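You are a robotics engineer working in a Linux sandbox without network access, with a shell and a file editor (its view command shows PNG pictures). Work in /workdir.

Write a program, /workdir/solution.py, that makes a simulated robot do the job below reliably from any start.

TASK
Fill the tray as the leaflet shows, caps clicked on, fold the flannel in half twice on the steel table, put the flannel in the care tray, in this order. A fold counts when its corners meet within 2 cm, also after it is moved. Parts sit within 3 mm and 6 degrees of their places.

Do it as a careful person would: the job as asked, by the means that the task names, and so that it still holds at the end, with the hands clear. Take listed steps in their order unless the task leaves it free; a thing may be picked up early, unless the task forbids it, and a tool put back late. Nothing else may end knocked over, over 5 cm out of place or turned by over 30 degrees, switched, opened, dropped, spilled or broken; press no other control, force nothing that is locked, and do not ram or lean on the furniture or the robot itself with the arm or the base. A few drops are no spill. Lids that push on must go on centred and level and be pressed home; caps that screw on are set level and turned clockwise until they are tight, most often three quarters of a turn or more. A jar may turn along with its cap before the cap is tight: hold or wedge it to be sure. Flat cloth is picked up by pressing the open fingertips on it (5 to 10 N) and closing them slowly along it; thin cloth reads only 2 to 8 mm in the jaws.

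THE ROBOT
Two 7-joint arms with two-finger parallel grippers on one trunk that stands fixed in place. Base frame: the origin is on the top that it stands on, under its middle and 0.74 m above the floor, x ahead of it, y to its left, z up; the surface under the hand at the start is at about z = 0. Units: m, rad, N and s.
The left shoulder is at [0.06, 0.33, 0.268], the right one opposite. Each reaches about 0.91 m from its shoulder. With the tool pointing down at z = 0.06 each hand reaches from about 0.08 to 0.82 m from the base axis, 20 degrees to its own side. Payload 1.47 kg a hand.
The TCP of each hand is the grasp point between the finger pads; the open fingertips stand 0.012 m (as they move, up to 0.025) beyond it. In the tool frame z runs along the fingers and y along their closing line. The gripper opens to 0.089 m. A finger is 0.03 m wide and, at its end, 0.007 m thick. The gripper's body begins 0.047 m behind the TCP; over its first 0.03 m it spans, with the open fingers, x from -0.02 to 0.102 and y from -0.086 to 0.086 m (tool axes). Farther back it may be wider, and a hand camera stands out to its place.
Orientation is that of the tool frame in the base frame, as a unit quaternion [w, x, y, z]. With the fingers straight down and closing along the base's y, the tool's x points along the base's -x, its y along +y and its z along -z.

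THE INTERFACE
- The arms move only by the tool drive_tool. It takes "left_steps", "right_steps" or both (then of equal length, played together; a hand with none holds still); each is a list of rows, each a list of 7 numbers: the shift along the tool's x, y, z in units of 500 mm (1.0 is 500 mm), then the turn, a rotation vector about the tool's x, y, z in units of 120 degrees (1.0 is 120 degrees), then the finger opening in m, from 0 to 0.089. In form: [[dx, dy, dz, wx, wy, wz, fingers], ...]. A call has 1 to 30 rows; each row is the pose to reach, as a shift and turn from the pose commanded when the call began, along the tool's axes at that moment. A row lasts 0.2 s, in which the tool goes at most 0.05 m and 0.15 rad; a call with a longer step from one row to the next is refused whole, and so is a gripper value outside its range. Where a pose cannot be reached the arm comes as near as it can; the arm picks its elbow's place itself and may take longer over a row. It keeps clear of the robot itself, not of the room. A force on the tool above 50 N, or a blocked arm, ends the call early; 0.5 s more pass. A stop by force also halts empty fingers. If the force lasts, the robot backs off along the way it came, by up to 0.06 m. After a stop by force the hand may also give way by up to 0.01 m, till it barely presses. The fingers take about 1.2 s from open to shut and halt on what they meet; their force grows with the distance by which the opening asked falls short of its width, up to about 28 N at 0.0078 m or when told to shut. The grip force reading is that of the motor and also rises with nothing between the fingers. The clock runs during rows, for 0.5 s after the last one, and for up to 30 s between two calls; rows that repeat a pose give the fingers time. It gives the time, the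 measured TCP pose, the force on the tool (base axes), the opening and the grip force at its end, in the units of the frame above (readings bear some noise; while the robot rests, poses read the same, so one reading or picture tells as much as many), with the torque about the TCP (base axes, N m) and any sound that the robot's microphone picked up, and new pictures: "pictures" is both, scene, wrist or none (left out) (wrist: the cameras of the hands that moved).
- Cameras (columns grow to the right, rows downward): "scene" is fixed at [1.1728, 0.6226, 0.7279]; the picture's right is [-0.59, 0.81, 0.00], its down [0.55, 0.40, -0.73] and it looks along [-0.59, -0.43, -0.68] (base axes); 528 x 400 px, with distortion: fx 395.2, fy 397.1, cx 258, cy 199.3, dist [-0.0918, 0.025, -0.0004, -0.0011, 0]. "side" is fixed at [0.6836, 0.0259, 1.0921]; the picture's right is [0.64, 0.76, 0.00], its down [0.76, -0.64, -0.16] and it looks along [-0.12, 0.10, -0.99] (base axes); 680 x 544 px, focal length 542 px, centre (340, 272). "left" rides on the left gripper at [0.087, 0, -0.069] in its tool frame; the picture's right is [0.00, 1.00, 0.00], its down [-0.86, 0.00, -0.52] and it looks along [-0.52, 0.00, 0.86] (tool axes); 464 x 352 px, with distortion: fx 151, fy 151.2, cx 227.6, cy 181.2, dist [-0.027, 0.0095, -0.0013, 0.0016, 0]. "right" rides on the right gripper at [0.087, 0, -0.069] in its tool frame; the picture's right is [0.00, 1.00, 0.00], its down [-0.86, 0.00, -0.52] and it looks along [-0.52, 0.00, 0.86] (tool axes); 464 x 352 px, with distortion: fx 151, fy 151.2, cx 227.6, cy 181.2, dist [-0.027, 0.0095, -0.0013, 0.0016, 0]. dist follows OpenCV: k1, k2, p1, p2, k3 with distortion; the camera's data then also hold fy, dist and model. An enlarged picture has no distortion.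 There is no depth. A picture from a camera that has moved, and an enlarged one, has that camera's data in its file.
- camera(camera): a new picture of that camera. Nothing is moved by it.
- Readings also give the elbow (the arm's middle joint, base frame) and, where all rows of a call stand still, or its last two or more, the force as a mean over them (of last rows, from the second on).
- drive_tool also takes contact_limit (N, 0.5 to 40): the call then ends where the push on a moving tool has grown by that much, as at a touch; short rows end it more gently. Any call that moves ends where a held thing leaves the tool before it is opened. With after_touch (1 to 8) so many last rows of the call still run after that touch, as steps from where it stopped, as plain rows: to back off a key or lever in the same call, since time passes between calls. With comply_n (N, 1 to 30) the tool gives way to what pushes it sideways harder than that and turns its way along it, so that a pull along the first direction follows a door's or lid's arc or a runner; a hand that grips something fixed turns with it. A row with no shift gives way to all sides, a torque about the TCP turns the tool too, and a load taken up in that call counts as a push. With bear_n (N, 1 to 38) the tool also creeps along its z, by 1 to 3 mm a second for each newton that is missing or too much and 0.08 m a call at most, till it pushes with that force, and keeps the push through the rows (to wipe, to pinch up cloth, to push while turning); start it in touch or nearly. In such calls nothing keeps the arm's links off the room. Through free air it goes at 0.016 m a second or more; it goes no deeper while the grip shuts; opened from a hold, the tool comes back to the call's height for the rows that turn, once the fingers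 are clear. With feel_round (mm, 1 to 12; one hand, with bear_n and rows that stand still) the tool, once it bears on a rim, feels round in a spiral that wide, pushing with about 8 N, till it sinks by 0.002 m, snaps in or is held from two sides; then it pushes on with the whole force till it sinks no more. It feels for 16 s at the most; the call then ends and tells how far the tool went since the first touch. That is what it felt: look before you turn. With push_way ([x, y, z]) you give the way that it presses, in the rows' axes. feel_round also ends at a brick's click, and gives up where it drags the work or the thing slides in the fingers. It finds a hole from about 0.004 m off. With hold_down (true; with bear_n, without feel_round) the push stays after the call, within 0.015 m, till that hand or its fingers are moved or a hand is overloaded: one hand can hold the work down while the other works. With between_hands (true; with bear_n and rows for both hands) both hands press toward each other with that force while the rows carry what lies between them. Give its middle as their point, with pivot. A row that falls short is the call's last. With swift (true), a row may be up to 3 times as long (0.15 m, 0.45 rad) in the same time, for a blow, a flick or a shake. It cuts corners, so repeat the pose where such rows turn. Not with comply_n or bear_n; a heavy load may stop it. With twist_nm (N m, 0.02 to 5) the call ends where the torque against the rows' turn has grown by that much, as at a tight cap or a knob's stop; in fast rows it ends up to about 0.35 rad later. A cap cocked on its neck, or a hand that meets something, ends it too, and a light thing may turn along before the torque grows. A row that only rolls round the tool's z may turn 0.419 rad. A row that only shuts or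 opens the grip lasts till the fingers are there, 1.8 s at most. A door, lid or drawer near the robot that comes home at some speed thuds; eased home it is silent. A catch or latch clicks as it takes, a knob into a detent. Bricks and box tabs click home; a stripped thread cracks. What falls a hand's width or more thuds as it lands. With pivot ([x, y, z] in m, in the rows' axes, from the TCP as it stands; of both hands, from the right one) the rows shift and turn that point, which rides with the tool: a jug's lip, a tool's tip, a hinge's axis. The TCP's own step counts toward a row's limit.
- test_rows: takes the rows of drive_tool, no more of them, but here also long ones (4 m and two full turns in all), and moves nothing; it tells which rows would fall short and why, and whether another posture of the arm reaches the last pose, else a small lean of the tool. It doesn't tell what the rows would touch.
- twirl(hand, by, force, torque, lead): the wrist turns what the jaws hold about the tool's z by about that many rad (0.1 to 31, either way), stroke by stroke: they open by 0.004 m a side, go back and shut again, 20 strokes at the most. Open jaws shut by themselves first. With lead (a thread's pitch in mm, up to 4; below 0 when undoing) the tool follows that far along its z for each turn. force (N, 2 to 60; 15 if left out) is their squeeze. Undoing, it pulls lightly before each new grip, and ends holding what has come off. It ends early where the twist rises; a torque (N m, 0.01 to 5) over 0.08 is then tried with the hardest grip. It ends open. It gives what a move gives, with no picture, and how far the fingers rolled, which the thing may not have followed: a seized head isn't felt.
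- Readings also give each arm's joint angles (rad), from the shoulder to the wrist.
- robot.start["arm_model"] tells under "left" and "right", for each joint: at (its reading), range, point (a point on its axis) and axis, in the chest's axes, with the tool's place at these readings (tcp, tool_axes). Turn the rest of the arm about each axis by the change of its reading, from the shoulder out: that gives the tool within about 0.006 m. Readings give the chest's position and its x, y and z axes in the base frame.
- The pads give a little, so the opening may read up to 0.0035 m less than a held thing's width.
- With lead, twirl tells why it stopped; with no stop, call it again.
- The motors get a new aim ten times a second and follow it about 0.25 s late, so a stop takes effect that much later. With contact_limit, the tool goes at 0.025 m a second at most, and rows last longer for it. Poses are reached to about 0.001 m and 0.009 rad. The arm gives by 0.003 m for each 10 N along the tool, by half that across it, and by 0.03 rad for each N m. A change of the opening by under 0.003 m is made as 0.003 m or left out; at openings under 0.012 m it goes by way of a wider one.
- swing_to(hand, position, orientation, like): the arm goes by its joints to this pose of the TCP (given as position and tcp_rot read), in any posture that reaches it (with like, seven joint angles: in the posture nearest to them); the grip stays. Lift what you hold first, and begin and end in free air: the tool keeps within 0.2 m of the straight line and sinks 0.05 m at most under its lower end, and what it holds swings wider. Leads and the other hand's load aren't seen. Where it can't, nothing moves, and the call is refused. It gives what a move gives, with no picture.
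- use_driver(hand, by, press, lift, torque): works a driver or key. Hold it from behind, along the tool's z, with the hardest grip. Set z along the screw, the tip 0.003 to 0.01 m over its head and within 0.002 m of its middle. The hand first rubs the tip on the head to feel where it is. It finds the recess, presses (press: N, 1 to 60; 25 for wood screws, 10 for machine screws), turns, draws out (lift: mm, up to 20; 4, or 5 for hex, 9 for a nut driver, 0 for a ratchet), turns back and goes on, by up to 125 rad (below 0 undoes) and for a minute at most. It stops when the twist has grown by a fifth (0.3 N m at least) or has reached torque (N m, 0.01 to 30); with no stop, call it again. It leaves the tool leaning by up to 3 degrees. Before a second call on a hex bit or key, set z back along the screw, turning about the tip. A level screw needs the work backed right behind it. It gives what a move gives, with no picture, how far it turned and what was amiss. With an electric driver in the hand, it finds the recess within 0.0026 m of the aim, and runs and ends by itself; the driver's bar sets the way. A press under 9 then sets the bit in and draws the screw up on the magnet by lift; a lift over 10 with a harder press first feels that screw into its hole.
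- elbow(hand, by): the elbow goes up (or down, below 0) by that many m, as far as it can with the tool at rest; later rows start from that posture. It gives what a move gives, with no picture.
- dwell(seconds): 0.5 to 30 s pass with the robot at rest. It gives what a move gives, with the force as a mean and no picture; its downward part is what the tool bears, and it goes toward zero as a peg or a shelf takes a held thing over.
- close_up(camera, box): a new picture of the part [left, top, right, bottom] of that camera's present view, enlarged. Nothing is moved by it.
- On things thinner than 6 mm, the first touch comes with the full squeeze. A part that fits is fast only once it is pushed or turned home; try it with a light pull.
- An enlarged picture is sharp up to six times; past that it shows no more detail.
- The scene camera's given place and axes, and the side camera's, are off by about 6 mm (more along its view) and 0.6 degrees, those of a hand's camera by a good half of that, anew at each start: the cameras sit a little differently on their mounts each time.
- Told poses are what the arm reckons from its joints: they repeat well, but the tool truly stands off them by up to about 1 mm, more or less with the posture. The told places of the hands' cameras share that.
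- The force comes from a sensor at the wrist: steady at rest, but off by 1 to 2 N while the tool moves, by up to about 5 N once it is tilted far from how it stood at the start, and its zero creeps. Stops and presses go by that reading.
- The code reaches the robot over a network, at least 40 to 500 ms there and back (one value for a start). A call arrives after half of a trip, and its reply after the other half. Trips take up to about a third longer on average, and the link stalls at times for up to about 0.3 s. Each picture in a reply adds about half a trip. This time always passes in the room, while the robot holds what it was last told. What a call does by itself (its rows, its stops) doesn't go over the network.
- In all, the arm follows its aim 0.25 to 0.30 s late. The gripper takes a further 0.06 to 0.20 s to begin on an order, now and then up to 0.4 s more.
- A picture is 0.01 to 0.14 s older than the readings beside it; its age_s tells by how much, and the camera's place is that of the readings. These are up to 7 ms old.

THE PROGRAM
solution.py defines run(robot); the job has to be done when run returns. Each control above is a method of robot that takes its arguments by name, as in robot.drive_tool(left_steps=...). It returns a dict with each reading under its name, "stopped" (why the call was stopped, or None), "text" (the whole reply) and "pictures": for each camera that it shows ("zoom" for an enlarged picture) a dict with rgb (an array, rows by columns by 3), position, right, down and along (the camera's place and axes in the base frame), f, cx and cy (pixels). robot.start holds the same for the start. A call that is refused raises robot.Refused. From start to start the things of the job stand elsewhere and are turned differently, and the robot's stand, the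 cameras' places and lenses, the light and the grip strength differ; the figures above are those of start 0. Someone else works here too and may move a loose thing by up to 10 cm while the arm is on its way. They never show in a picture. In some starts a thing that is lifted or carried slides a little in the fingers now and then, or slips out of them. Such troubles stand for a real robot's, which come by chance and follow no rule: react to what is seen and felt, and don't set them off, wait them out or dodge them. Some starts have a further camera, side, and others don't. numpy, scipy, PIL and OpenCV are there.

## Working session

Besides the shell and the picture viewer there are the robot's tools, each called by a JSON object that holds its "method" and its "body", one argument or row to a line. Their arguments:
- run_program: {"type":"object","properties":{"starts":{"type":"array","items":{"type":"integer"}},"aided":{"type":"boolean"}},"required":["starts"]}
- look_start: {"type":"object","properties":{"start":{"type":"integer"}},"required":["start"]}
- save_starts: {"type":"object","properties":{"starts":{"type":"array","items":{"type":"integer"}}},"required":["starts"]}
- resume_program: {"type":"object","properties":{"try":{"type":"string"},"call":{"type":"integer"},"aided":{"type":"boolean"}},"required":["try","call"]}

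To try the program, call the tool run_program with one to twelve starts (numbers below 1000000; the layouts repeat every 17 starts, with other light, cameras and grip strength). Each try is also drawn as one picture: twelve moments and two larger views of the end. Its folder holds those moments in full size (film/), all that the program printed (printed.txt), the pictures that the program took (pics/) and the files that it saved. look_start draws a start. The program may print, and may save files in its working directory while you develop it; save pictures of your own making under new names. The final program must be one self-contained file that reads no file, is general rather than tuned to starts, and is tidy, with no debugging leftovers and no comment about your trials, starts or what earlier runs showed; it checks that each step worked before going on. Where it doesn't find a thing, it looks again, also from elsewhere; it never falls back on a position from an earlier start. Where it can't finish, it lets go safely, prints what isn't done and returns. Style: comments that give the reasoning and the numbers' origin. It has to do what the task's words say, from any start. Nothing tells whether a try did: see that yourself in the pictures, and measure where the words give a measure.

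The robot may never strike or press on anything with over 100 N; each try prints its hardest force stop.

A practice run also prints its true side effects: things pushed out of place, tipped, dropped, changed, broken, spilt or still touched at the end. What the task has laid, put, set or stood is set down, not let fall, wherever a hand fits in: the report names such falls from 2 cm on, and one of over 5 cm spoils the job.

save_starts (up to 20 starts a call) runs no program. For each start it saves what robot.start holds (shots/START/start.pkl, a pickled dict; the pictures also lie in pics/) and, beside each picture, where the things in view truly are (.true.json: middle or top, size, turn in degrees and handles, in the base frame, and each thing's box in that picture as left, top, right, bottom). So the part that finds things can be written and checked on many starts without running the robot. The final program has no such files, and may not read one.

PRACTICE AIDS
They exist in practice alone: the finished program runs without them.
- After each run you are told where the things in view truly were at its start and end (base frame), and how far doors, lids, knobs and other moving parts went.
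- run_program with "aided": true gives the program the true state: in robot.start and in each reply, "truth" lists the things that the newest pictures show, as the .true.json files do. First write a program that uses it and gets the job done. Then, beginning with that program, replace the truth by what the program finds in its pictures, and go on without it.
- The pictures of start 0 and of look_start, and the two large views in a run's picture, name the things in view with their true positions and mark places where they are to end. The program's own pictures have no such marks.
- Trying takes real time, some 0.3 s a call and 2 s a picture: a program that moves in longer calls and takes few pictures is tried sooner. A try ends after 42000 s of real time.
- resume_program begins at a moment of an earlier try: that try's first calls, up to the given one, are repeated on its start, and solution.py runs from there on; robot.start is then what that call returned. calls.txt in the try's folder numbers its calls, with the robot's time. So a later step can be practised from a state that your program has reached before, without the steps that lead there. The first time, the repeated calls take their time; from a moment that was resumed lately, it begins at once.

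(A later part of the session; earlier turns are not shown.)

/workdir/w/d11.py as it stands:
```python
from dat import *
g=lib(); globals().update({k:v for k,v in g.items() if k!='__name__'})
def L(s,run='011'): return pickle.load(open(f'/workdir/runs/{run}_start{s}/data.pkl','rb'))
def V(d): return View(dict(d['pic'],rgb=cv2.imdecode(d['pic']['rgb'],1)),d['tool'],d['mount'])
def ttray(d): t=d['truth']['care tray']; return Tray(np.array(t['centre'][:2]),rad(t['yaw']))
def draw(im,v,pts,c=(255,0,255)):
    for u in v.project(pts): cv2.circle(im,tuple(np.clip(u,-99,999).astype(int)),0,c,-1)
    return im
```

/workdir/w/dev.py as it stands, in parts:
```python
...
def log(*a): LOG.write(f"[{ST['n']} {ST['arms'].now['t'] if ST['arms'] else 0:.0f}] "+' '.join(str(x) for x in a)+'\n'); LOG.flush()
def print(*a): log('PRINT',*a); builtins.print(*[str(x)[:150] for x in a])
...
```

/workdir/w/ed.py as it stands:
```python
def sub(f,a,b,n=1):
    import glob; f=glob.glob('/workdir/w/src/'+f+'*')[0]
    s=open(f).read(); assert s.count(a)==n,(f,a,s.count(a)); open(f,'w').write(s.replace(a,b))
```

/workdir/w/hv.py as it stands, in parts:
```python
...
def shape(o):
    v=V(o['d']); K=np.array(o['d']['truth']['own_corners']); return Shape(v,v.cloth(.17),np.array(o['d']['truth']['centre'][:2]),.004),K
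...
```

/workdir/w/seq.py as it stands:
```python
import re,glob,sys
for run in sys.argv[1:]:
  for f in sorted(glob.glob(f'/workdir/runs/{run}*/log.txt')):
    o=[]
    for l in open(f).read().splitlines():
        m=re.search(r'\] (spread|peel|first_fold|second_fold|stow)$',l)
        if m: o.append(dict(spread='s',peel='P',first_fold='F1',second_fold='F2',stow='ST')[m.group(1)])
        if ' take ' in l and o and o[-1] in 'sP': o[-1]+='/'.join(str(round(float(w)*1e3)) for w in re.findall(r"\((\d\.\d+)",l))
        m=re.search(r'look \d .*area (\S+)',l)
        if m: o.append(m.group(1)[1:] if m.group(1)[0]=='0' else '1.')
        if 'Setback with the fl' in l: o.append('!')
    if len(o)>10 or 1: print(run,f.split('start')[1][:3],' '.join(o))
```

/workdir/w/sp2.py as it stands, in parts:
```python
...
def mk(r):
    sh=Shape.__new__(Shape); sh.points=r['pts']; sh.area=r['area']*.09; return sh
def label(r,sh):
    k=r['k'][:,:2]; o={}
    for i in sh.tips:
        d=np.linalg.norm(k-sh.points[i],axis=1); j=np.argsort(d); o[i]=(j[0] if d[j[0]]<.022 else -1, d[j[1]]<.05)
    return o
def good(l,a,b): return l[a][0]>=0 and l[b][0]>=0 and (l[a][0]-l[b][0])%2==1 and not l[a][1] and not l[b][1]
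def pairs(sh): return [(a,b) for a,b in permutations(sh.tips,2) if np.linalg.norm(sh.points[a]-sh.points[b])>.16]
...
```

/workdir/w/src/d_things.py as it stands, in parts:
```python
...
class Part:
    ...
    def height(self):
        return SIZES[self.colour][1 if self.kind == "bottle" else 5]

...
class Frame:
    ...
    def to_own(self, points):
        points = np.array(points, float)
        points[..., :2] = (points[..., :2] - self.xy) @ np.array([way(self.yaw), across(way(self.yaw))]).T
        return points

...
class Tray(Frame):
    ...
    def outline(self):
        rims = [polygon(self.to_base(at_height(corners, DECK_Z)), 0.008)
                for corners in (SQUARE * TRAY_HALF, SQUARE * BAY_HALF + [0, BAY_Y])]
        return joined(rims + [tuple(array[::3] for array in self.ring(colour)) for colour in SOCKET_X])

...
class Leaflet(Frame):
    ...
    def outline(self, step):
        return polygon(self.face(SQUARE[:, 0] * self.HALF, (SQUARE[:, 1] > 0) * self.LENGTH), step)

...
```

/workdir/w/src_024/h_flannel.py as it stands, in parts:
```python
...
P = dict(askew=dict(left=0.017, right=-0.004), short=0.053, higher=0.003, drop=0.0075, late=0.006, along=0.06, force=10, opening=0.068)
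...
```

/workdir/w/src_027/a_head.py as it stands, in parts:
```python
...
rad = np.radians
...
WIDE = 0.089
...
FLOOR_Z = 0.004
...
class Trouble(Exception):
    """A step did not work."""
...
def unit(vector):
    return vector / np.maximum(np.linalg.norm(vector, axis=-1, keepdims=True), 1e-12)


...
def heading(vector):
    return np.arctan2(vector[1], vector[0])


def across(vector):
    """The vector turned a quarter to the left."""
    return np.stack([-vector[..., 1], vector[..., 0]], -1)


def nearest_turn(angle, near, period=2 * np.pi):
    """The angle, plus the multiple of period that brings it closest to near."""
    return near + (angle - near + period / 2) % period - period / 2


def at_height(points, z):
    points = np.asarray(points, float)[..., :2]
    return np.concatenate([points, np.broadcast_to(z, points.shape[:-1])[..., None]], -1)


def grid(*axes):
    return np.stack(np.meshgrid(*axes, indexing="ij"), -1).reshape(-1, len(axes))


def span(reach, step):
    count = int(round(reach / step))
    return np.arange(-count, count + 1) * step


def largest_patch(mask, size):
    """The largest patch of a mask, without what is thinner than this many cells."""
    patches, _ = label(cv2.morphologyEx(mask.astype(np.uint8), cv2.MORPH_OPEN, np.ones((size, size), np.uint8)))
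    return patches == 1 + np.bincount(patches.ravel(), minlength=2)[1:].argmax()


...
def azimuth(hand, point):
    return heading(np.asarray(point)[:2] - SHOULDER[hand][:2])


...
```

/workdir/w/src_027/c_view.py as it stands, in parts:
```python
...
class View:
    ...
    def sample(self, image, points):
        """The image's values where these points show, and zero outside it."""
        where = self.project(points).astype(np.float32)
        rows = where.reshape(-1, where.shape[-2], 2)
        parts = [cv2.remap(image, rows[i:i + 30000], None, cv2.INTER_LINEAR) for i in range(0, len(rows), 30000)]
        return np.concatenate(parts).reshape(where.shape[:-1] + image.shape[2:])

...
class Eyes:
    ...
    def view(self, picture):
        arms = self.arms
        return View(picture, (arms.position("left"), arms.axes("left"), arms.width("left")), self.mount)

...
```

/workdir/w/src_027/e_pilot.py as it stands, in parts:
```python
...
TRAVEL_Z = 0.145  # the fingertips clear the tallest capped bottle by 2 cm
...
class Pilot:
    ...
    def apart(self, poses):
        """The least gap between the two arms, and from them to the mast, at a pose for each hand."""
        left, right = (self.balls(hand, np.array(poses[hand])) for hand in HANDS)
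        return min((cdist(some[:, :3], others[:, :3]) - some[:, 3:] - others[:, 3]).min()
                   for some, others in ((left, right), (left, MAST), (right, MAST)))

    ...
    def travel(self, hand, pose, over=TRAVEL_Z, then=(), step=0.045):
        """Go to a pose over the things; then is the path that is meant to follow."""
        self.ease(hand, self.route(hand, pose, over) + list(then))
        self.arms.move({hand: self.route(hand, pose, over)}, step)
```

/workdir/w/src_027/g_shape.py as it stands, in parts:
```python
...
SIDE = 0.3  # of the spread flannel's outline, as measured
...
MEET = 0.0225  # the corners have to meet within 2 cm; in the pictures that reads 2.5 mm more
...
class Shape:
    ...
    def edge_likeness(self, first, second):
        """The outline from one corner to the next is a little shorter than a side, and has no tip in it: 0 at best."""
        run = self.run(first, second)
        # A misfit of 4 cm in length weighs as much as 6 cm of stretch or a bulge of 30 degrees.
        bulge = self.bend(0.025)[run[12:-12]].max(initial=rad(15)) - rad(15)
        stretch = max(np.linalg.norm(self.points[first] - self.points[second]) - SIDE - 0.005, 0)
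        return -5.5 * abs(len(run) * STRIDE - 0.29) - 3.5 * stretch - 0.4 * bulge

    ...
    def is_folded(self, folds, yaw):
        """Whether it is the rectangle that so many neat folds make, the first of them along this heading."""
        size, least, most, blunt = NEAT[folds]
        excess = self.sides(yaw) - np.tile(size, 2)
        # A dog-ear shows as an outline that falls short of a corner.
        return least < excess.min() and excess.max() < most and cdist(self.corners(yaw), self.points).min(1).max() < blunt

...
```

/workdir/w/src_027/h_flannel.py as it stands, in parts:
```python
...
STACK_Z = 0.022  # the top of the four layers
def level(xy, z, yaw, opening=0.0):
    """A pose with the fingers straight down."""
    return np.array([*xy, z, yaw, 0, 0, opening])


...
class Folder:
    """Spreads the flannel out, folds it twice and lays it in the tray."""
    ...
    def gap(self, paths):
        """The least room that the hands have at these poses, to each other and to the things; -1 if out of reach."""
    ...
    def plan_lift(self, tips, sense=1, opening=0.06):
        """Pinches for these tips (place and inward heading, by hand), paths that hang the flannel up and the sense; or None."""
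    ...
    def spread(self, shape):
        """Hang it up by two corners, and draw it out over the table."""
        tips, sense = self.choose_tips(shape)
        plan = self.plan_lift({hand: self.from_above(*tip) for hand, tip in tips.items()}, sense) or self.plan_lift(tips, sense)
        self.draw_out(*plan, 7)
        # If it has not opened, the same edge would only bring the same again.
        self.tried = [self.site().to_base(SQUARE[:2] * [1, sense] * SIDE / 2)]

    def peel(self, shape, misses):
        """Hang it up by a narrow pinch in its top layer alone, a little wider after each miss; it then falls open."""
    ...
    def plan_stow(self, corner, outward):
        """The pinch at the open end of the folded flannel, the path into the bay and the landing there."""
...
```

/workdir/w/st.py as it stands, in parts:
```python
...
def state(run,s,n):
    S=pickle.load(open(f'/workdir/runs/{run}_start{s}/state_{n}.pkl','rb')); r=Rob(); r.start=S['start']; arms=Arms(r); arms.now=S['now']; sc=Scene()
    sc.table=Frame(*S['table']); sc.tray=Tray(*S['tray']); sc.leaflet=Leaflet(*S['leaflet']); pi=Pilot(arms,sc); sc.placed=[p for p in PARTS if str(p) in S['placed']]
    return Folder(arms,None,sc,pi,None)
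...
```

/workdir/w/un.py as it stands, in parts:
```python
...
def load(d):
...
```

```bash
cd /workdir/w/src; cat c_view.py | head -215; cat d_tscene.py
```

```text
# ---------------------------------------------------------------- pictures


class View:
    """A hand camera's picture with its geometry.

    tool is the TCP, the tool's axes and the opening when it was taken; mount is the
    shift and the turn (tool axes) by which the camera truly sits off its told place.
    """

    def __init__(self, picture, tool, mount):
        self.picture, self.tool = picture, tool
        self.rgb = np.asarray(picture["rgb"], np.float32)
        self.size = np.array(self.rgb.shape[1::-1])
        self.focal = np.array([picture["f"], picture.get("fy", picture["f"])])
        self.centre = np.array([picture["cx"], picture["cy"]])
        self.gradients = {}
        self.set_mount(mount)

    def set_mount(self, mount):
        axes = self.tool[1]
        turn = Rotation.from_rotvec(axes @ mount[3:]).as_matrix()
        self.eye = self.picture["position"] + axes @ mount[:3]
        self.frame = turn @ np.array([self.picture[name] for name in ("right", "down", "along")]).T

    def project(self, points):
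        seen = (points - self.eye) @ self.frame
        flat = seen[..., :2] / np.maximum(seen[..., 2:], 1e-3)
        if self.picture.get("dist") is not None:
            k1, k2, p1, p2, _ = self.picture["dist"]
            square = np.sum(flat ** 2, -1, keepdims=True)
            flat = flat * (1 + k1 * square + k2 * square ** 2 + 2 * (flat @ [p2, p1])[..., None]) + square * [p2, p1]
        return flat * self.focal + self.centre

    def pixel(self, point):
        """The size of one pixel at this point."""
        return max((point - self.eye) @ self.frame[:, 2], 0.03) / self.focal[0]

    def sample(self, image, points):
        """The image's values where these points show, and zero outside it."""
        where = self.project(points).astype(np.float32)
        rows = where.reshape(-1, where.shape[-2], 2)
        parts = [cv2.remap(image, rows[i:i + 30000], None, cv2.INTER_LINEAR) for i in range(0, len(rows), 30000)]
        return np.concatenate(parts).reshape(where.shape[:-1] + image.shape[2:])

    def shows(self, points):
        """Which points are in the picture and not behind the gripper."""
        where = self.project(points)
        position, axes, opening = self.tool
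        eye, rays = (self.eye - position) @ axes, (points - self.eye) @ axes
        # The gripper's body cuts off the view 65 degrees from the fingers' way.
        free = np.all((where > 2) & (where < self.size - 3), -1) & (rays[..., 2] > -0.47 * rays[..., 0])
        for side in (-0.016, 0.0, 0.016):
            share = (side - eye[0]) / np.minimum(rays[..., 0], -1e-6)
            out = np.abs(eye[1] + share * rays[..., 1]) - opening / 2
            back = tip_length(opening) + 0.002 - eye[2] - share * rays[..., 2]
            free &= (share > 1) | (back < 0) | (out < -0.0015) | (out > 0.012 + 0.7 * back)
        return free

    @cached_property
    def hsv(self):
        return cv2.split(cv2.cvtColor(cv2.GaussianBlur(self.rgb, (0, 0), 0.7) / 255, cv2.COLOR_RGB2HSV))

    @cached_property
    def colours(self):
        """For each colour, how well each pixel fits it, from 0 to 1."""
        hue, saturation, value = self.hsv
        lit = np.clip((value - 0.05) / 0.05, 0, 1)
        maps = {}
        for name, (middle, half, least) in HUES.items():
            off = np.abs((hue - middle + 180) % 360 - 180)
            maps[name] = np.clip((half - off) / 4 + 0.5, 0, 1) * np.clip((saturation / least - 1) * 3 + 0.5, 0, 1) * lit
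        # Warm light tints white, and the steel is a darker white.
        maps["white"] = np.clip((0.4 - saturation) / 0.1, 0, 1) * value
        return maps

    @cached_property
    def tones(self):
        """Two mixes of the colours' logarithms: how teal a pixel is, and how much greener than blue."""
        red, green, blue = cv2.split(np.log(cv2.GaussianBlur(self.rgb, (0, 0), 0.7) + 8))
        # This one is the same all over the steel, in warm light and in cool shade.
        teal = green - 0.65 * red - 0.35 * blue
        return teal - np.median(np.append(teal[np.abs(teal) < 0.12], 0)), green - blue

    def cloth(self, tray_tone):
        """How well each pixel fits the flannel, from 0 to 1."""
        # The flannel is 0.45 teal and its sheen 0.12.  The tray is 0.22 teal, but 0.21 greener than the flannel.
        teal, greener = self.tones[0], self.tones[1] - tray_tone
        return np.clip(teal / 0.2, 0, 1) * (greener < np.interp(teal, [0.27, 0.4], [-0.11, 0])) * (greener > -0.5)

    def edges(self, blur):
        """The colour gradient's outer product (xx, xy, yy); roots even out light and shade."""
        if blur not in self.gradients:
            soft = cv2.GaussianBlur(np.sqrt(self.rgb / 255), (0, 0), blur)
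            dx, dy = (cv2.Sobel(soft, cv2.CV_32F, *order, scale=blur / 3.2) for order in ((1, 0), (0, 1)))
            self.gradients[blur] = np.dstack([(a * b).sum(2) for a, b in ((dx, dx), (dx, dy), (dy, dy))])
        return self.gradients[blur]

    def match(self, outline, moves=0.0, leeway=0.0):
        """How well each point of an outline (points, tangents), so moved, lies on an edge: 0 to 1."""
        points, tangents = outline
        x, y = unit(self.project(points + 1e-3 * tangents) - self.project(points)).astype(np.float32).T
        # The outlines themselves are true to about 0.5 mm.
        edges = self.edges(max(1, round(0.7 * max(leeway, 0.0005) / self.pixel(points.mean(0)))))
        xx, xy, yy = np.moveaxis(self.sample(edges, points + moves), -1, 0)
        along = np.maximum(x * x * xx + 2 * x * y * xy + y * y * yy, 0)
        over = np.sqrt(np.maximum(xx + yy - along, 0))
        # An edge of 0.15 counts half, so one bright edge cannot outweigh many faint ones.
        return np.maximum(over - np.sqrt(along), 0) / (over + 0.15)


def circle(centre, radius, axis=UP):
    """Points 2 mm apart on a circle, and its tangents there."""
    first = unit(np.cross(axis, [0.6, 0.8, 0] if abs(axis[2]) > 0.5 else UP))
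    angles = np.linspace(0, 2 * np.pi, int(np.pi * radius / 0.001) + 1)[1:]
    spokes = way(angles) @ np.array([first, np.cross(axis, first)])
    return centre + radius * spokes, np.cross(axis, spokes)


def line(start, end, step=0.002):
    """Points along a line, and its direction at each."""
    points = np.linspace(start, end, int(np.linalg.norm(end - start) / step) + 2)[1:-1]
    return points, unit(end - start) + 0 * points


def polygon(corners, step):
    return joined([line(a, b, step) for a, b in zip(corners, np.roll(corners, -1, 0))])


def joined(outlines):
    return tuple(np.concatenate(arrays) for arrays in zip(*outlines))


def hidden(points, eye, screens):
    """Which points have one of the screens (things that can tell what they hold) before them."""
    rays = points[:, None] + unit(eye - points)[:, None] * np.geomspace(0.001, 0.12, 30)[:, None]
    return np.any([np.zeros(len(points), bool), *(screen.holds(rays).any(1) for screen in screens)], 0)


def sight(view, outline, screens=()):
    """A view with the part of an outline that it shows."""
    seen = view.shows(outline[0])
    seen[seen] = ~hidden(outline[0][seen], view.eye, screens)
    return view, (outline[0][seen], outline[1][seen])


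def fit(sights, reach, shifts=FLAT, turns=(), pivot=0.0, lever=1.0, finest=0.0):
    """Lay outlines on the edges in their views, from coarse to fine.

    They move together along the shifts and round the turns (axes through the pivot), by
    about reach; a turn counts as the way it makes at the lever.  Gives the shift, the
    turn as a rotation vector, and the match of every point.
    """
    sights = [(view, outline) for view, outline in sights if len(outline[0])]
    if not sights:
        return np.zeros(3), np.zeros(3), np.zeros(1)
    fields = [np.array([shift + 0 * points for shift in shifts]
                       + [np.cross(axis, points - pivot) / lever for axis in turns]) for _, (points, _) in sights]
    pixel = min(view.pixel(points.mean(0)) for view, (points, _) in sights)
    best = np.zeros(len(shifts) + len(turns))
    step = max(reach / {2: 12, 3: 6}.get(len(best), 2), min(pixel, reach / 2), finest)
    while True:
        trials = best + grid(*[span(reach, step)] * len(best))
        matches = np.hstack([view.match(outline, np.tensordot(trials, field, 1), step)
                             for (view, outline), field in zip(sights, fields)])
        index = matches.sum(1).argmax()
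        best = trials[index]
        if step <= max(0.3 * pixel, finest):
            turn = best[len(shifts):] @ np.reshape(turns, (-1, 3)) / lever
            return best[:len(shifts)] @ np.array(shifts), turn, matches[index]
        reach, step = step, step / 2


class Eyes:
    """The left hand's camera."""

    def __init__(self, arms):
        self.arms = arms
        self.mount = np.zeros(6)

    def view(self, picture):
        arms = self.arms
        return View(picture, (arms.position("left"), arms.axes("left"), arms.width("left")), self.mount)

    def whole(self):
        return self.view(self.arms.call("camera", camera="left")["pictures"]["left"])

    def enlarged(self, box):
        box = np.round(box).astype(int).tolist()
        return self.view(self.arms.call("close_up", camera="left", box=box)["pictures"]["zoom"])

    def expected(self):
        """The geometry of a picture taken now, without taking one."""
        position, axes = self.arms.position("left"), self.arms.axes("left")
        right, down, along = CAMERA_AXES @ axes.T
        return self.view(dict(self.arms.robot.start["pictures"]["left"], position=position + axes @ CAMERA_AT,
                              right=right, down=down, along=along))

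    def close(self, points, margin):
        """An enlarged picture that holds these points, with a margin round them."""
        view, points = self.expected(), np.atleast_2d(points)
        where = view.project(np.concatenate([points + margin * side for side in np.r_[view.frame.T, -view.frame.T]]))
        low, high = np.clip(where.min(0), 0, view.size), np.clip(where.max(0), 0, view.size)
        # More than six times shows no more detail.
        half = np.clip(np.max((high - low) / view.size), 1 / 6, 1) * view.size / 2
        middle = np.clip((low + high) / 2, half, view.size - half)
        return self.enlarged(np.r_[middle - half, middle + half])


# ---------------------------------------------------------------- finding the things

CELL = 0.004
AREA = np.stack(np.meshgrid(np.arange(-0.1, 1.1, CELL), np.arange(-0.45, 0.9, CELL), indexing="ij"), -1)


def overhead(views, image, points):
    """For each point, the mean of an image (a function of the view) over the views that show it."""
    shown = np.array([view.shows(points) for view in views])
    values = np.array([view.sample(image(view), points) for view in views])
    return (values * shown).sum(0) / np.maximum(shown.sum(0), 1)


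def contrast(view, image, more, less, limit):
    """By how much the image is higher at some points than at their partners, counted up to a limit."""
    rise = np.clip(view.sample(image, more) - view.sample(image, less), -limit, limit)
    return np.mean(rise * view.shows(more) * view.shows(less), -1)


class Heap(cKDTree):
    """The cells of the table that the flannel covers."""

    def distance(self, points):
        """The gap to it; it lies up to 0.06 high."""
        return np.maximum(self.query(points[..., :2], distance_upper_bound=0.1)[0] - CELL, points[..., 2] - 0.06)

    def holds(self, points):
        return (self.distance(points) < 0) & (points[..., 2] < 0.033)


class Scene:
    """What is known of the things on the table."""

    def __init__(self):
        self.table = self.tray = self.leaflet = self.heap = None
        self.tray_tone = None  # the tray's colour in this light, which sets it off from the flannel
        self.loose = {}  # by name, the parts that were found and are still to be placed
        self.placed = []  # the parts in the tray

    def seat(self, part):
        """The part as it is to stand in the tray."""
        shoulder = SIZES[part.colour][3] if part.kind == "cap" else 0
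        return replace(part, base=self.tray.socket(part.colour, SEAT_Z + shoulder), axis=UP)

    def others(self, *parts):
        everything = [*self.loose.values(), *map(self.seat, self.placed)]
        return [other for other in everything if str(other) not in map(str, parts)]

    def room(self, points, others, mind_cloth=True):
        """The least gap between these points and the things; level tops may come four times as close."""
        gaps = [4 * points[:, 2], self.tray.distance(points), self.leaflet.distance(points) - 0.02]
        gaps += [other.distance(points) for other in others]
        if mind_cloth:
            gaps.append(self.heap.distance(points))
        return np.min(gaps)

    def ground(self, xy):
        """The height of what a thing would lie on here."""
        low, high = self.tray.distance(np.array([[*xy, 0.0], [*xy, 0.02]]))
        return DECK_Z if high < 0 else FLOOR_Z if low < 0 else 0.0

    def find_table(self, views):
        """The table's free edge, about 45 degrees to the robot's right; the floor is yellower than the steel."""
        options = []
        warmths = [np.log((view.rgb[..., 0] + 3) / (view.rgb[..., 2] + 3)) for view in views]
        for yaw in rad(45) + span(rad(15), rad(0.5)):
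            edges = np.outer(span(0.2, 0.002) - 0.4, across(way(yaw)))
            inner, outer = (Frame(np.zeros(2), yaw).to_base(grid(np.arange(0, 0.9, 0.01), [side], [0]))
                            + at_height(edges, 0)[:, None] for side in (0.006, -0.006))
            scores = sum(contrast(view, warmth, outer, inner, 0.2) for view, warmth in zip(views, warmths))
            options.append((scores.max(), Frame(edges[scores.argmax()], yaw)))
        self.table = best(options)[1]

    def find_leaflet(self, views):
        """The leaflet is brighter than what lies round it, all along its outline."""
        places = grid(np.arange(0.1, 0.7, 0.015), np.arange(0.1, 0.8, 0.015), [0])
        options = []
        for yaw in self.table.yaw + span(rad(45), rad(3)):
            points, tangents = Leaflet(np.zeros(2), yaw).outline(0.04)
            inward = np.cross(np.cross(tangents[0], tangents[-1]), -tangents)
            inner, outer = (points + places[:, None] + depth * inward for depth in (0.011, -0.014))
            scores = sum(contrast(view, np.log(view.hsv[2] + 0.02), inner, outer, 0.4) for view in views)
            options.append((scores.max(), Leaflet(places[scores.argmax(), :2], yaw)))
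        board = best(options)[1]
        match, self.leaflet = board.fitted([sight(view, board.outline(0.01)) for view in views], 0.02, 0.2)
        return match > 0.3

    def find_tray(self, views):
        """The tray is a green square with no green round it; its outline tells which way it faces."""
        green = overhead(views, lambda view: view.colours["green"], at_height(AREA, DECK_Z / 2)).astype(np.float32)
        cells = grid(span(0.22, CELL), span(0.22, CELL))
        options = []
        for yaw in rad(np.arange(0, 90, 3)):
            out = np.abs(Frame(np.zeros(2), yaw).to_own(cells)).max(1).reshape(int(len(cells) ** 0.5), -1)
            scores = cv2.filter2D(green, -1, np.select([out < 0.128, out < 0.155], [1.0, -1.5]))
            options.append((scores.max(), Tray(AREA.reshape(-1, 2)[scores.argmax()], yaw)))
        square = best(options)[1]
        trays = [replace(square, yaw=square.yaw + rad(turn)) for turn in (0, 90, 180, 270)]
        match, tray = best(tray.fitted([sight(view, tray.outline()) for view in views], 0.03, 0.15) for tray in trays)
        if match > 0.22:
            self.tray = tray
        return match > 0.22

    def find_cloth(self, views):
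        if self.tray_tone is None:
            floor = self.tray.to_base(grid(span(0.08, 0.01), span(0.08, 0.01), [FLOOR_Z]))
            self.tray_tone = np.median(overhead(views, lambda view: view.tones[1], floor))
        teal = largest_patch(overhead(views, lambda view: view.cloth(self.tray_tone), at_height(AREA, 0.02)) > 0.4, 5)
        self.heap = Heap(AREA[teal])

    def spots(self, part, views):
        """The likeliest places for a part: blobs of its colour on the table, clear of the leaflet."""
        colour = overhead(views, lambda view: view.colours[part.colour], at_height(AREA, min(part.height / 2, 0.02)))
        blobs = gaussian_filter(colour, 0.008 / CELL) - gaussian_filter(colour, 0.025 / CELL)
        x, y = np.moveaxis(self.leaflet.to_own(AREA), -1, 0)
        # The table is 0.75 deep, and ends 1.05 beyond the mast.
        free = ((np.abs(x) > Leaflet.HALF) | (y < 0)) & (np.abs(self.table.to_own(AREA) - [0.52, 0.36]) < [0.5, 0.36]).all(-1)
        free &= np.abs(np.linalg.norm(AREA - SHOULDER["left"][:2], axis=-1) - 0.52) < 0.34
        peaks = free & (blobs == maximum_filter(blobs, 5)) & (blobs > 0.01)
        return AREA[peaks][np.argsort(-blobs[peaks])[:16 if part.colour == "white" else 5]]

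    def guesses(self, part, views, axes):
        """(sureness, part) for each way that it might stand or lie at its likely places."""
        options = []
        for xy in self.spots(part, views):
            # Only what has fallen can be in the tray without having been placed.
            if len(axes) == 1 and self.ground(xy):
                continue
            for axis in axes:
                middle = at_height(xy, self.ground(xy) + (part.height / 2 if axis[2] else part.radius))
                guess = replace(part, axis=axis, base=middle - part.height / 2 * axis)
                if not guess.steady:
                    continue
                match, guess = guess.fitted(views, 0.018, finest=0.002)
                # A few outline points match by chance, so 40 misses are counted in.
                sureness = match.sum() / (len(match) + 40)
                options.append((sureness * min(1.0, guess.tint(views) / 0.45) if sureness > 0.1 else 0.0, guess))
        return options

    def assign(self, options, least, shunned):
        """Take the surest guesses first, for the parts not yet found, where nothing else is."""
        for sureness, guess in sorted(options, key=lambda option: -option[0]):
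            taken = self.others() + [wrong for wrong in shunned if str(wrong) == str(guess)]
            if sureness > least and str(guess) not in map(str, self.others()) and not any(map(guess.overlaps, taken)):
                self.loose[str(guess)] = guess
```

```bash
cd /workdir/w; cp -r src src_028pre; python3 - <<'E'
from ed import sub
import glob
f=glob.glob('/workdir/w/src/g_*')[0]; s=open(f).read()
i=s.index('    def hem(self')
s=s[:i]+'''    def open_corner(self, yaw):
        """Of the twice folded flannel, where the four corners are to meet, and the way out over the open end."""
        corners = self.corners(yaw)
        return corners[0], unit(corners[0] + corners[3] - corners[1] - corners[2])

    def hem(self, corner, outward, aside, z, clear, least):
        """How far in from a corner the top layer ends: there the shadow under its edge begins."""
        inward, side = np.arange(0.075, -0.008, -0.0005), np.arange(0, 0.025, 0.001)
        shade, steps = np.log(self.view.rgb + 8).mean(2), 0
        for slant in span(0.2, 0.05):
            cells = corner - np.add.outer(inward, slant * side)[..., None] * outward - np.outer(clear + side, aside)
            steps = np.maximum(steps, np.abs(gaussian_filter(self.view.sample(shade, at_height(cells, z)).mean(1), 2, order=1)))
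        first = np.argmax(np.append(steps[:-1] > least, True))
        return max(inward[first + steps[first:first + 8].argmax()], 0)

    def top_corner(self, corner, outward, z):
        """The top layer's corner, which lies at this height."""
        aside = across(outward)
        # The weave makes steps of 0.008 in the shade, the layer's end 0.04 and its side 0.02.
        short = self.hem(corner, outward, aside, z, 0.017, 0.022)
        return corner - short * outward - self.hem(corner, aside, outward, z, short + 0.006, 0.014) * aside

    def jutting(self, corner, outward, z):
        """The layers' corners that stand out in the outline, taken to lie at this height."""
        steps, ways = np.arange(-0.05, 0.015, 0.0005), np.array([outward, across(outward)])
        cells = grid(steps, steps).reshape(len(steps), -1, 2)
        patch = largest_patch(self.view.sample(self.image, at_height(corner + cells @ ways, z)) > 0.5, 3)
        if not patch.any():
            raise Trouble("its corner is not where it was")
        contour = cv2.findContours(patch.astype(np.uint8), cv2.RETR_EXTERNAL, cv2.CHAIN_APPROX_NONE)[0][0]
        points = gaussian_filter(cells[contour[:, 0, 1], contour[:, 0, 0]], (1.4, 0), mode="wrap")
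        out = points.sum(1)
        return list(corner + points[(out == maximum_filter(out, 3, mode="wrap")) & (out > -0.035)] @ ways)
'''
open(f,'w').write(s)
sub('g_','        self.view = view\n','        self.view, self.image = view, image\n')
sub('g_','MEET = 0.0225  # the corners have to meet within 2 cm; in the pictures that reads 2.5 mm more','MEET = 0.0205  # the corners have to meet within 2 cm; the pictures tend to read a little more')
sub('h_','''                and (folds < 2 or shape.mismatch(yaw, STACK_Z, self.covered) < MEET))''','''                and (folds < 2 or self.mismatch(shape, yaw) < MEET))''')
sub('h_','''shape.mismatch(self.yaw, FLOOR_Z + STACK_Z) < MEET)
''','''self.mismatch(shape, self.yaw) < MEET)

    def mismatch(self, shape, yaw):
        """How far the corners of the twice folded flannel lie apart."""
        corner, outward = shape.open_corner(yaw)
        ground = self.scene.ground(shape.middle)
        found = [shape.top_corner(corner, outward, ground + STACK_Z), *shape.jutting(corner, outward, ground + 0.014)]
        if self.covered is not None:
            found.append(self.covered)
        # Seen from outside, the upper layers no longer hide the corners of the lower ones.
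        for turn in (45, 15, 75, -15, 105):
            pose = level(corner, TRAVEL_Z + 0.01, nearest_turn(heading(outward) + rad(turn), azimuth("left", corner)), WIDE)
            if self.gap({"left": [pose]}) > 0:
                self.pilot.travel("left", pose)
                found += self.outline(corner, ground + 0.007, 0.075).jutting(corner, outward, ground + 0.007)
                break
        return cdist(found, found).max()
''')
sub('h_','''        corners = shape.corners(scene.table.yaw)
        outward = unit(corners[0] + corners[3] - corners[1] - corners[2])
        plan = self.plan_stow(corners[0], outward)''','''        corner, outward = shape.open_corner(scene.table.yaw)
        plan = self.plan_stow(corner, outward)''')
sub('h_','self.corner(corners[0], outward, across(outward))','self.corner(corner, outward, across(outward))')
sub('h_','''        done = lifts = setbacks = 0
        for _ in range(30):''','''        done = setbacks = 0
        before = 0.0  # the share of its area that it covered before two hands last lifted it
        for _ in range(45):''')
sub('h_','''                doubled = shape.area < 0.6 * SIDE ** 2
                if ready is not None and steps[ready](shape):
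                    done, lifts = ready + 1, 0
                elif doubled and (done or lifts == 4 or shape.is_folded(2, self.yaw)):
                    # Two hands would take all the layers at once, and lay them down as they are.
                    self.peel(shape, setbacks)
                    done = lifts = 0
                else:
                    done, lifts = 0, lifts + 1 if doubled else 0
                    self.spread(shape)
''','''                share = shape.area / SIDE ** 2
                if ready is not None and steps[ready](shape):
                    done = ready + 1
                elif share < 0.6 and (done or share < before + 0.08 or shape.is_folded(2, self.yaw)):
                    # Two hands would take all the layers at once, and lay them down as they are.
                    self.peel(shape, setbacks)
                    done, before = 0, 0.0
                else:
                    done = 0
                    self.spread(shape)
                    before = share
''')
E
cat st.py; cat sp2.py; grep -n "mismatch" *.py | cut -c1-80
```

```text
from d11 import *
class Rob:
    class Refused(Exception): pass
def state(run,s,n):
    S=pickle.load(open(f'/workdir/runs/{run}_start{s}/state_{n}.pkl','rb')); r=Rob(); r.start=S['start']; arms=Arms(r); arms.now=S['now']; sc=Scene()
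    sc.table=Frame(*S['table']); sc.tray=Tray(*S['tray']); sc.leaflet=Leaflet(*S['leaflet']); pi=Pilot(arms,sc); sc.placed=[p for p in PARTS if str(p) in S['placed']]
    return Folder(arms,None,sc,pi,None)
class Sh:
    def __init__(s,c): s.c=c; s.middle=c.mean(0)
    def corners(s,y): return s.c
from d11 import *
import re
R=pickle.load(open('/workdir/w/spreads.pkl','rb'))
def mk(r):
    sh=Shape.__new__(Shape); sh.points=r['pts']; sh.area=r['area']*.09; return sh
def label(r,sh):
    k=r['k'][:,:2]; o={}
    for i in sh.tips:
        d=np.linalg.norm(k-sh.points[i],axis=1); j=np.argsort(d); o[i]=(j[0] if d[j[0]]<.022 else -1, d[j[1]]<.05)
    return o
def good(l,a,b): return l[a][0]>=0 and l[b][0]>=0 and (l[a][0]-l[b][0])%2==1 and not l[a][1] and not l[b][1]
def pairs(sh): return [(a,b) for a,b in permutations(sh.tips,2) if np.linalg.norm(sh.points[a]-sh.points[b])>.16]
if __name__=='__main__':
    for r in R:
        if r['act']!='spread' or r['area']>.95 or (r['first'] and (r['after'] or 0)>.95): continue
        sh=mk(r); l=label(r,sh); P=sorted(pairs(sh),key=lambda p:-(sh.tips[p[0]]+sh.tips[p[1]]+sh.edge_likeness(*p)))
        T=Frame(*r['table']); ch=[np.array(eval(x))/1e3 for x in re.findall(r'\((\[.*?\])',r['tips'])]
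        ci=[min(sh.tips,key=lambda i:np.linalg.norm(T.to_own(sh.points[i])-c)) for c in ch]
        print(r['run'],r['s'],r['n'],'%.2f'%r['area'],'->',r['after'],'true tips',sum(v[0]>=0 and not v[1] for v in l.values()),'/',len(l),'ranks',[i for i,p in enumerate(P) if good(l,*p)][:3],'chosen',[int(l[i][0]) if not l[i][1] else 'D' for i in ci],'GOOD' if len(ci)==2 and good(l,*ci) else '')
ac2.py:28:                out.append((run,s,'tray' if tray else 'f2' if last=='C
dev.py:63:wrap(Folder,'look',lambda s,o,f:(log('look',f,o.whole,'sides',mm(o.sid
sv.py:18:    cv2.putText(im,f"{r['run']} {r['s']} {r['kind']} {r['spread']*1e3:.
un.py:52:        print(k,p['call'],round(p['t']),'tray' if ing else 'two' if two
```

```bash
cd /workdir/w; python3 seq.py 019 023 025 022| cut -c1-300
```

```text
019 681 .35 s6/3 .99 F1 .48 F2 .25 ST .26
019 682 .38 s5/4 .99 F1 .49 P6 .52 s4/2 .99 F1 .48 F2 .25 ST .26
019 683 .34 s5/4 .99 F1 .48 F2 .24 ST .26
019 684 
019 685 .25 s8/4 .97 s5/4 1. F1 .49 F2 .25 ST .26
019 687 .24 s7/3 .94 s7/4 .95 s4/4 .47 s4/4 .87 s4/6 .50 P3 ! .39 P10 .36 s8/8 .45 s3/4 .99 F1 .49 F2
019 688 .23 s7/6 .98 F1 .48 F2 .25 ST .26
019 690 .36 s5/6 .98 F1 .49 F2 .25 ST .26
019 691 
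019 693 .37 s5/4 .99 F1 .48 F2 .24 ST .25
019 694 .23 s6/4 .98 F1 .49 F2 P8 .41 s4/5 .58 s4/8 .71 s7/6 .42 s10/4 ! .40 s
019 696 .24 s6/4 .89 s4/4 .99 F1 .48 F2 .25 ST .26
023 850 .31 s6/8 .97 s4/5 .99 F1 .49 F2 .24 ST .25
023 851 .35 s5/4 .98 F1 .51 F2 .25 ST .26 P4 .33 s4/8 .26 s4/4 .33 P9 .42 s12/7 .64 s
023 854 .23 s8/4 .97 F1 .48 F2 .25 ST .25
023 856 .37 s6/4 1. F1 .49 F2 .25 ST .24 P4 .44 s ! .46 s6/4 ! .59 P4 .50 s8/6 .67 s8/8 .54 P9 .34 s
023 857 .24 s5/3 .95 s4/4 .80 s3/4 .99 F1 .50 F2 .25 ST .25
023 859 .35 s5/4 .99 F1 .48 F2 .25 ST .25
023 860 .36 s6/6 .99 F1 .48 F2 .25 ST .25 P4 .37 s ! .37 s4/8 .38 P4 .36 s7/9 .65 s4/5
023 861 .37 s4/4 .99 F1 .48 F2 .25 ST .25 P ! .25 P7 .33 s !
023 862 .35 s5/5 .98 F1 .48 F2 .25 ST .23 P6 .48 s4/5 .99 F1 .48 F2 .24 P4 .39 s11/4 .63 s7/5 .76 s
023 864 .23 s7/4 .97 s4/4 1. F1 .49 F2 .25 ST .27
023 865 .39 s4/4 .99 F1 .49 F2 .24 ST P5 .50 s2/5 .92 s4/3 .80 s7/3 .98 F1 .46 P8 .49 s5/3 .98 F1
023 866 
025 867 .30 s5/8 .95 s5/5 .99 F1 .50 F2 .25 ST .25
025 868 .35 s5/4 .99 F1 .49 F2 .24 ST .25
025 869 .37 s5/3 .99 F1 .48 F2 .25 ST .25
025 870 .34 s5/4 .98 F1 .48 F2 .24 ST .25
025 872 .25 s8/8 .97 s4/6 .99 F1 .50 F2 .25 ST .25
025 873 .37 s5/4 .98 F1 .48 F2 .25 ST .26
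025 875 .23 s8/4 .97 s3/5 .99 F1 .49 F2 .25 ST .26
025 877 .36 s5/5 .98 F1 .48 F2 .24 ST .25
025 878 .37 s4/4 .99 F1 .48 F2 .24 ST .25
025 880 .37 s4/3 .99 F1 .49 F2 .25 ST .25
025 882 .39 s5/6 .98 F1 .48 F2 .25 ST .27
025 883 .24 s4/2 .92 s4/5 1. F1 .49 F2 .25 ST .26
022 767 .38 s5/3 .99 F1 .49 F2 .25 ST .26 P ! .26
022 777 .36 s5/4 .98 F1 .48 F2 .25 ST .26 P4 ! .29
022 780 .39 s5/4 .99 F1 .48 F2 .25 ST .26 P ! .26
022 784 .37 s6/5 .99 F1 .48 F2 .25 ST .25 P ! .26
022 794 .35 s5/4 .99 F1 .48 F2 .25 ST .26 P4 .41 s5/6 .55 s3/4 .51 P8 .41 s12/5 .53 s10/5 .60 s ! .59 s5/6
022 797 .39 s4/4 .99 F1 .48 F2 .25 ST .26 P4 .37 s4/8 .43 s9/4 .94 s4/8 .99 F1 .48 F2 .24 ST .25
022 801 .38 s5/3 .99 F1 .48 F2 .26 ST .25 P ! .25
022 811 .36 s5/4 .98 F1 .48 F2 .25 ST .25 P8 .48 s6/7 .51 s7/5 .44 P7 .24 s8/4 .40 s5/4 .68 s4/4 .61 s
022 814 .39 s4/4 .92 s4/6 .99 F1 .48 F2 .25 ST .27 P6 .53 s4/4 .99 F1 .48 F2 .24 ST .25
022 818 .38 s5/3 .98 F1 .49 F2 .25 ST .25 P4 .48 s6/4 .91 s4/4 .99 F1 .48 F2 .26 ST .27
022 828 .36 s5/4 .98 F1 .48 F2 .25 ST .26 P4 .33 s5/6 .65 s ! .67 s3/5 .37 s7/4 .70 s5/4 .99 F1 .48 F2 .26 ST .29
022 831 .39 s5/4 .99 F1 .48 F2 .25 ST .27 P5 .45 s6/4 .48 s6/5 .55 P4 .43 s5/6 .60 s3/4 .81 s5/4 .94 s4/4 .99 F1
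```

```bash
cd /workdir/w; python3 - <<'E'
from ed import sub
sub('h_','share < before + 0.08','abs(share - before) < 0.08')
E
cat d11.py | head -30; python3 sp2.py | cut -c1-150 | tail -70
```

```text
from dat import *
g=lib(); globals().update({k:v for k,v in g.items() if k!='__name__'})
def L(s,run='011'): return pickle.load(open(f'/workdir/runs/{run}_start{s}/data.pkl','rb'))
def V(d): return View(dict(d['pic'],rgb=cv2.imdecode(d['pic']['rgb'],1)),d['tool'],d['mount'])
def ttray(d): t=d['truth']['care tray']; return Tray(np.array(t['centre'][:2]),rad(t['yaw']))
def draw(im,v,pts,c=(255,0,255)):
    for u in v.project(pts): cv2.circle(im,tuple(np.clip(u,-99,999).astype(int)),0,c,-1)
    return im
022 828 205 0.37 -> 0.7 true tips 3 / 4 ranks [0, 1, 7] chosen [3, 0] GOOD
022 828 225 0.70 -> 0.99 true tips 3 / 4 ranks [1, 2, 9] chosen [0, 1] GOOD
022 831 144 0.45 -> 0.48 true tips 2 / 5 ranks [] chosen [-1, -1] 
022 831 166 0.48 -> 0.55 true tips 3 / 5 ranks [0, 10] chosen [1, 0] GOOD
022 831 202 0.43 -> 0.6 true tips 1 / 4 ranks [] chosen [-1, -1] 
022 831 222 0.60 -> 0.81 true tips 3 / 5 ranks [0, 11] chosen [1, 0] GOOD
022 831 244 0.81 -> 0.94 true tips 3 / 4 ranks [0, 1, 9] chosen [0, 3] GOOD
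022 831 264 0.94 -> 0.99 true tips 3 / 4 ranks [0, 1, 8] chosen [3, 2] GOOD
023 851 331 0.33 -> 0.26 true tips 1 / 4 ranks [] chosen [2, 'D'] 
023 851 357 0.26 -> 0.33 true tips 2 / 4 ranks [] chosen [2, -1] 
023 851 391 0.42 -> 0.64 true tips 1 / 5 ranks [] chosen [-1, 1] 
023 851 413 0.64 -> None true tips 2 / 5 ranks [0, 11] chosen [1, 0] GOOD
023 856 329 0.44 -> 0.46 true tips 2 / 6 ranks [] chosen [-1, 3] 
023 856 352 0.46 -> 0.59 true tips 2 / 6 ranks [] chosen [-1, 3] 
023 856 387 0.50 -> 0.67 true tips 2 / 4 ranks [] chosen [2, -1] 
023 856 407 0.67 -> 0.54 true tips 2 / 6 ranks [] chosen [-1, 0] 
023 856 442 0.34 -> None true tips 2 / 6 ranks [4, 15] chosen [-1, 3] 
023 857 226 0.24 -> 0.95 true tips 2 / 5 ranks [] chosen [-1, 2] 
023 857 272 0.79 -> 0.99 true tips 4 / 4 ranks [0, 1, 2] chosen [0, 1] GOOD
023 860 302 0.37 -> 0.37 true tips 1 / 7 ranks [] chosen [-1, -1] 
023 860 324 0.37 -> 0.38 true tips 0 / 5 ranks [] chosen ['D', -1] 
023 860 363 0.36 -> 0.65 true tips 1 / 4 ranks [] chosen [2, -1] 
023 860 384 0.65 -> None true tips 1 / 4 ranks [] chosen [2, -1] 
023 861 456 0.33 -> None true tips 2 / 5 ranks [] chosen [-1, 3] 
023 862 310 0.48 -> 0.99 true tips 0 / 5 ranks [] chosen ['D', 'D'] 
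023 862 384 0.39 -> 0.63 true tips 2 / 4 ranks [] chosen [-1, 2] 
023 862 405 0.63 -> 0.76 true tips 2 / 5 ranks [1, 16] chosen [2, 1] GOOD
023 862 428 0.76 -> None true tips 3 / 4 ranks [0, 2, 9] chosen [1, 0] GOOD
023 865 289 0.50 -> 0.92 true tips 2 / 5 ranks [] chosen [2, -1] 
023 865 309 0.92 -> 0.8 true tips 3 / 5 ranks [0, 1, 12] chosen [2, 1] GOOD
023 865 331 0.80 -> 0.98 true tips 4 / 4 ranks [0, 1, 2] chosen [1, 0] GOOD
023 865 380 0.49 -> 0.98 true tips 2 / 4 ranks [] chosen [-1, 0] 
025 867 257 0.30 -> 0.95 true tips 1 / 6 ranks [] chosen [3, -1] 
025 867 278 0.95 -> 0.99 true tips 4 / 4 ranks [0, 1, 2] chosen [2, 1] GOOD
025 883 222 0.24 -> 0.92 true tips 2 / 5 ranks [] chosen [-1, 2] 
025 883 244 0.92 -> 1.0 true tips 3 / 4 ranks [0, 1, 8] chosen [2, 1] GOOD
027 699 163 0.58 -> 0.6 true tips 1 / 4 ranks [] chosen [-1, -1] 
027 699 183 0.60 -> 0.62 true tips 3 / 5 ranks [0, 3, 11] chosen [-1, -1] 
027 699 205 0.62 -> 0.62 true tips 3 / 5 ranks [0, 1, 12] chosen [2, -1] 
027 699 226 0.62 -> 0.65 true tips 3 / 5 ranks [0, 1, 11] chosen [-1, 3] 
027 699 251 0.65 -> 0.83 true tips 3 / 4 ranks [0, 1, 6] chosen [3, 2] GOOD
027 699 271 0.83 -> 0.84 true tips 3 / 4 ranks [0, 1, 9] chosen [2, -1] 
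027 699 294 0.84 -> None true tips 3 / 4 ranks [0, 2, 9] chosen [2, -1] 
027 709 182 0.45 -> 0.48 true tips 1 / 4 ranks [] chosen ['D', 3] 
027 709 203 0.48 -> 0.51 true tips 1 / 4 ranks [] chosen [-1, -1] 
027 709 223 0.51 -> 0.52 true tips 0 / 5 ranks [] chosen ['D', 'D'] 
027 709 244 0.52 -> 0.52 true tips 0 / 6 ranks [] chosen [-1, -1] 
027 712 183 0.45 -> 0.49 true tips 1 / 4 ranks [] chosen [2, 'D'] 
027 712 204 0.49 -> 0.5 true tips 2 / 5 ranks [] chosen [-1, -1] 
027 712 224 0.50 -> 0.52 true tips 0 / 5 ranks [] chosen ['D', 'D'] 
027 712 244 0.52 -> 0.54 true tips 0 / 5 ranks [] chosen [-1, -1] 
027 712 278 0.27 -> 0.69 true tips 2 / 6 ranks [2, 15] chosen [-1, -1] 
027 712 298 0.69 -> None true tips 3 / 4 ranks [0, 1, 8] chosen [2, 1] GOOD
027 726 182 0.33 -> 0.73 true tips 0 / 6 ranks [] chosen [-1, -1] 
027 726 202 0.73 -> 0.98 true tips 2 / 5 ranks [0, 12] chosen [3, 0] GOOD
027 729 185 0.36 -> 0.56 true tips 2 / 6 ranks [1, 15] chosen [-1, -1] 
027 729 209 0.56 -> 0.7 true tips 2 / 5 ranks [] chosen [2, -1] 
027 729 230 0.70 -> 0.79 true tips 2 / 3 ranks [] chosen [2, -1] 
027 729 252 0.79 -> 0.99 true tips 3 / 4 ranks [0, 2, 8] chosen [1, 0] GOOD
027 743 183 0.34 -> 0.42 true tips 2 / 5 ranks [] chosen [3, -1] 
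027 743 205 0.42 -> 0.5 true tips 2 / 6 ranks [] chosen ['D', 0] 
027 743 225 0.50 -> 0.5 true tips 1 / 4 ranks [] chosen ['D', -1] 
027 743 249 0.50 -> 0.49 true tips 2 / 5 ranks [] chosen ['D', 2] 
027 743 283 0.40 -> None true tips 2 / 5 ranks [] chosen [0, -1] 
027 746 82 0.93 -> 0.99 true tips 4 / 5 ranks [0, 1, 2] chosen [3, 2] GOOD
027 760 85 0.90 -> 0.99 true tips 4 / 5 ranks [0, 1, 2] chosen [3, 2] GOOD
027 760 204 0.40 -> 0.51 true tips 1 / 4 ranks [] chosen [-1, -1] 
027 760 225 0.51 -> 0.99 true tips 0 / 4 ranks [] chosen ['D', 'D'] 
027 763 204 0.44 -> 0.57 true tips 1 / 5 ranks [] chosen [-1, 0] 
027 763 226 0.57 -> 0.96 true tips 3 / 5 ranks [1, 3, 12] chosen [0, -1] 
```

```bash
cd /workdir/w; cat > inf.py <<'E'
from sp2 import *
from st import state
import glob
for r in R:
    if r['act']!='spread' or r['area']>.95 or r['first'] or r['run'] not in('027','023','022'): continue
    sh=mk(r); l=label(r,sh); P=sorted(pairs(sh),key=lambda p:-(sh.tips[p[0]]+sh.tips[p[1]]+sh.edge_likeness(*p)))
    if not P or not good(l,*P[0]): continue
    try: f=state(r['run'],r['s'],r['n'])
    except Exception as e: print(r['run'],r['s'],r['n'],'nostate'); continue
    S=pickle.load(open(f"/workdir/runs/{r['run']}_start{r['s']}/state_{r['n']}.pkl",'rb'))
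    a,b=P[0]; T=f.scene.table; o=[]
    for sense,ch in((1,dict(right=a,left=b)),(-1,dict(right=b,left=a))):
        tips={h:(sh.points[i],sh.inward(i)) for h,i in ch.items()}
        turn=nearest_turn(T.yaw-heading(tips['left'][0]-tips['right'][0]),rad(-45))
        gs=[]; g0=Folder.gap
        f.gap=lambda p:(gs.append(g0(f,p)),gs[-1])[1]
        ok=f.plan_lift(tips,sense) is not None
        tr=any(len(old)==2 and np.abs(old-sh.points[list(ch.values())]).max()<.04 for old in S['tried'])
        o.append(f"s{sense} ok={ok:d} tried={tr:d} turn={np.degrees(turn):.0f} gaps={np.round(np.array(gs)*1e3).astype(int)}")
    print(r['run'],r['s'],r['s']%17,r['n'],'%.2f'%r['area'],r['after'],np.round(T.to_own(sh.points[[a,b]])*1e3).astype(int).tolist(),*o)
E
python3 inf.py
```

```text
Traceback (most recent call last):
  File "/workdir/w/inf.py", line 20, in <module>
    print(r['run'],r['s'],r['s']%17,r['n'],'%.2f'%r['area'],r['after'],np.round(T.to_own(sh.points[[a,b]])*1e3).astype(int).tolist(),*o)
                          ~~~~~~^~~
TypeError: not all arguments converted during string formatting
```

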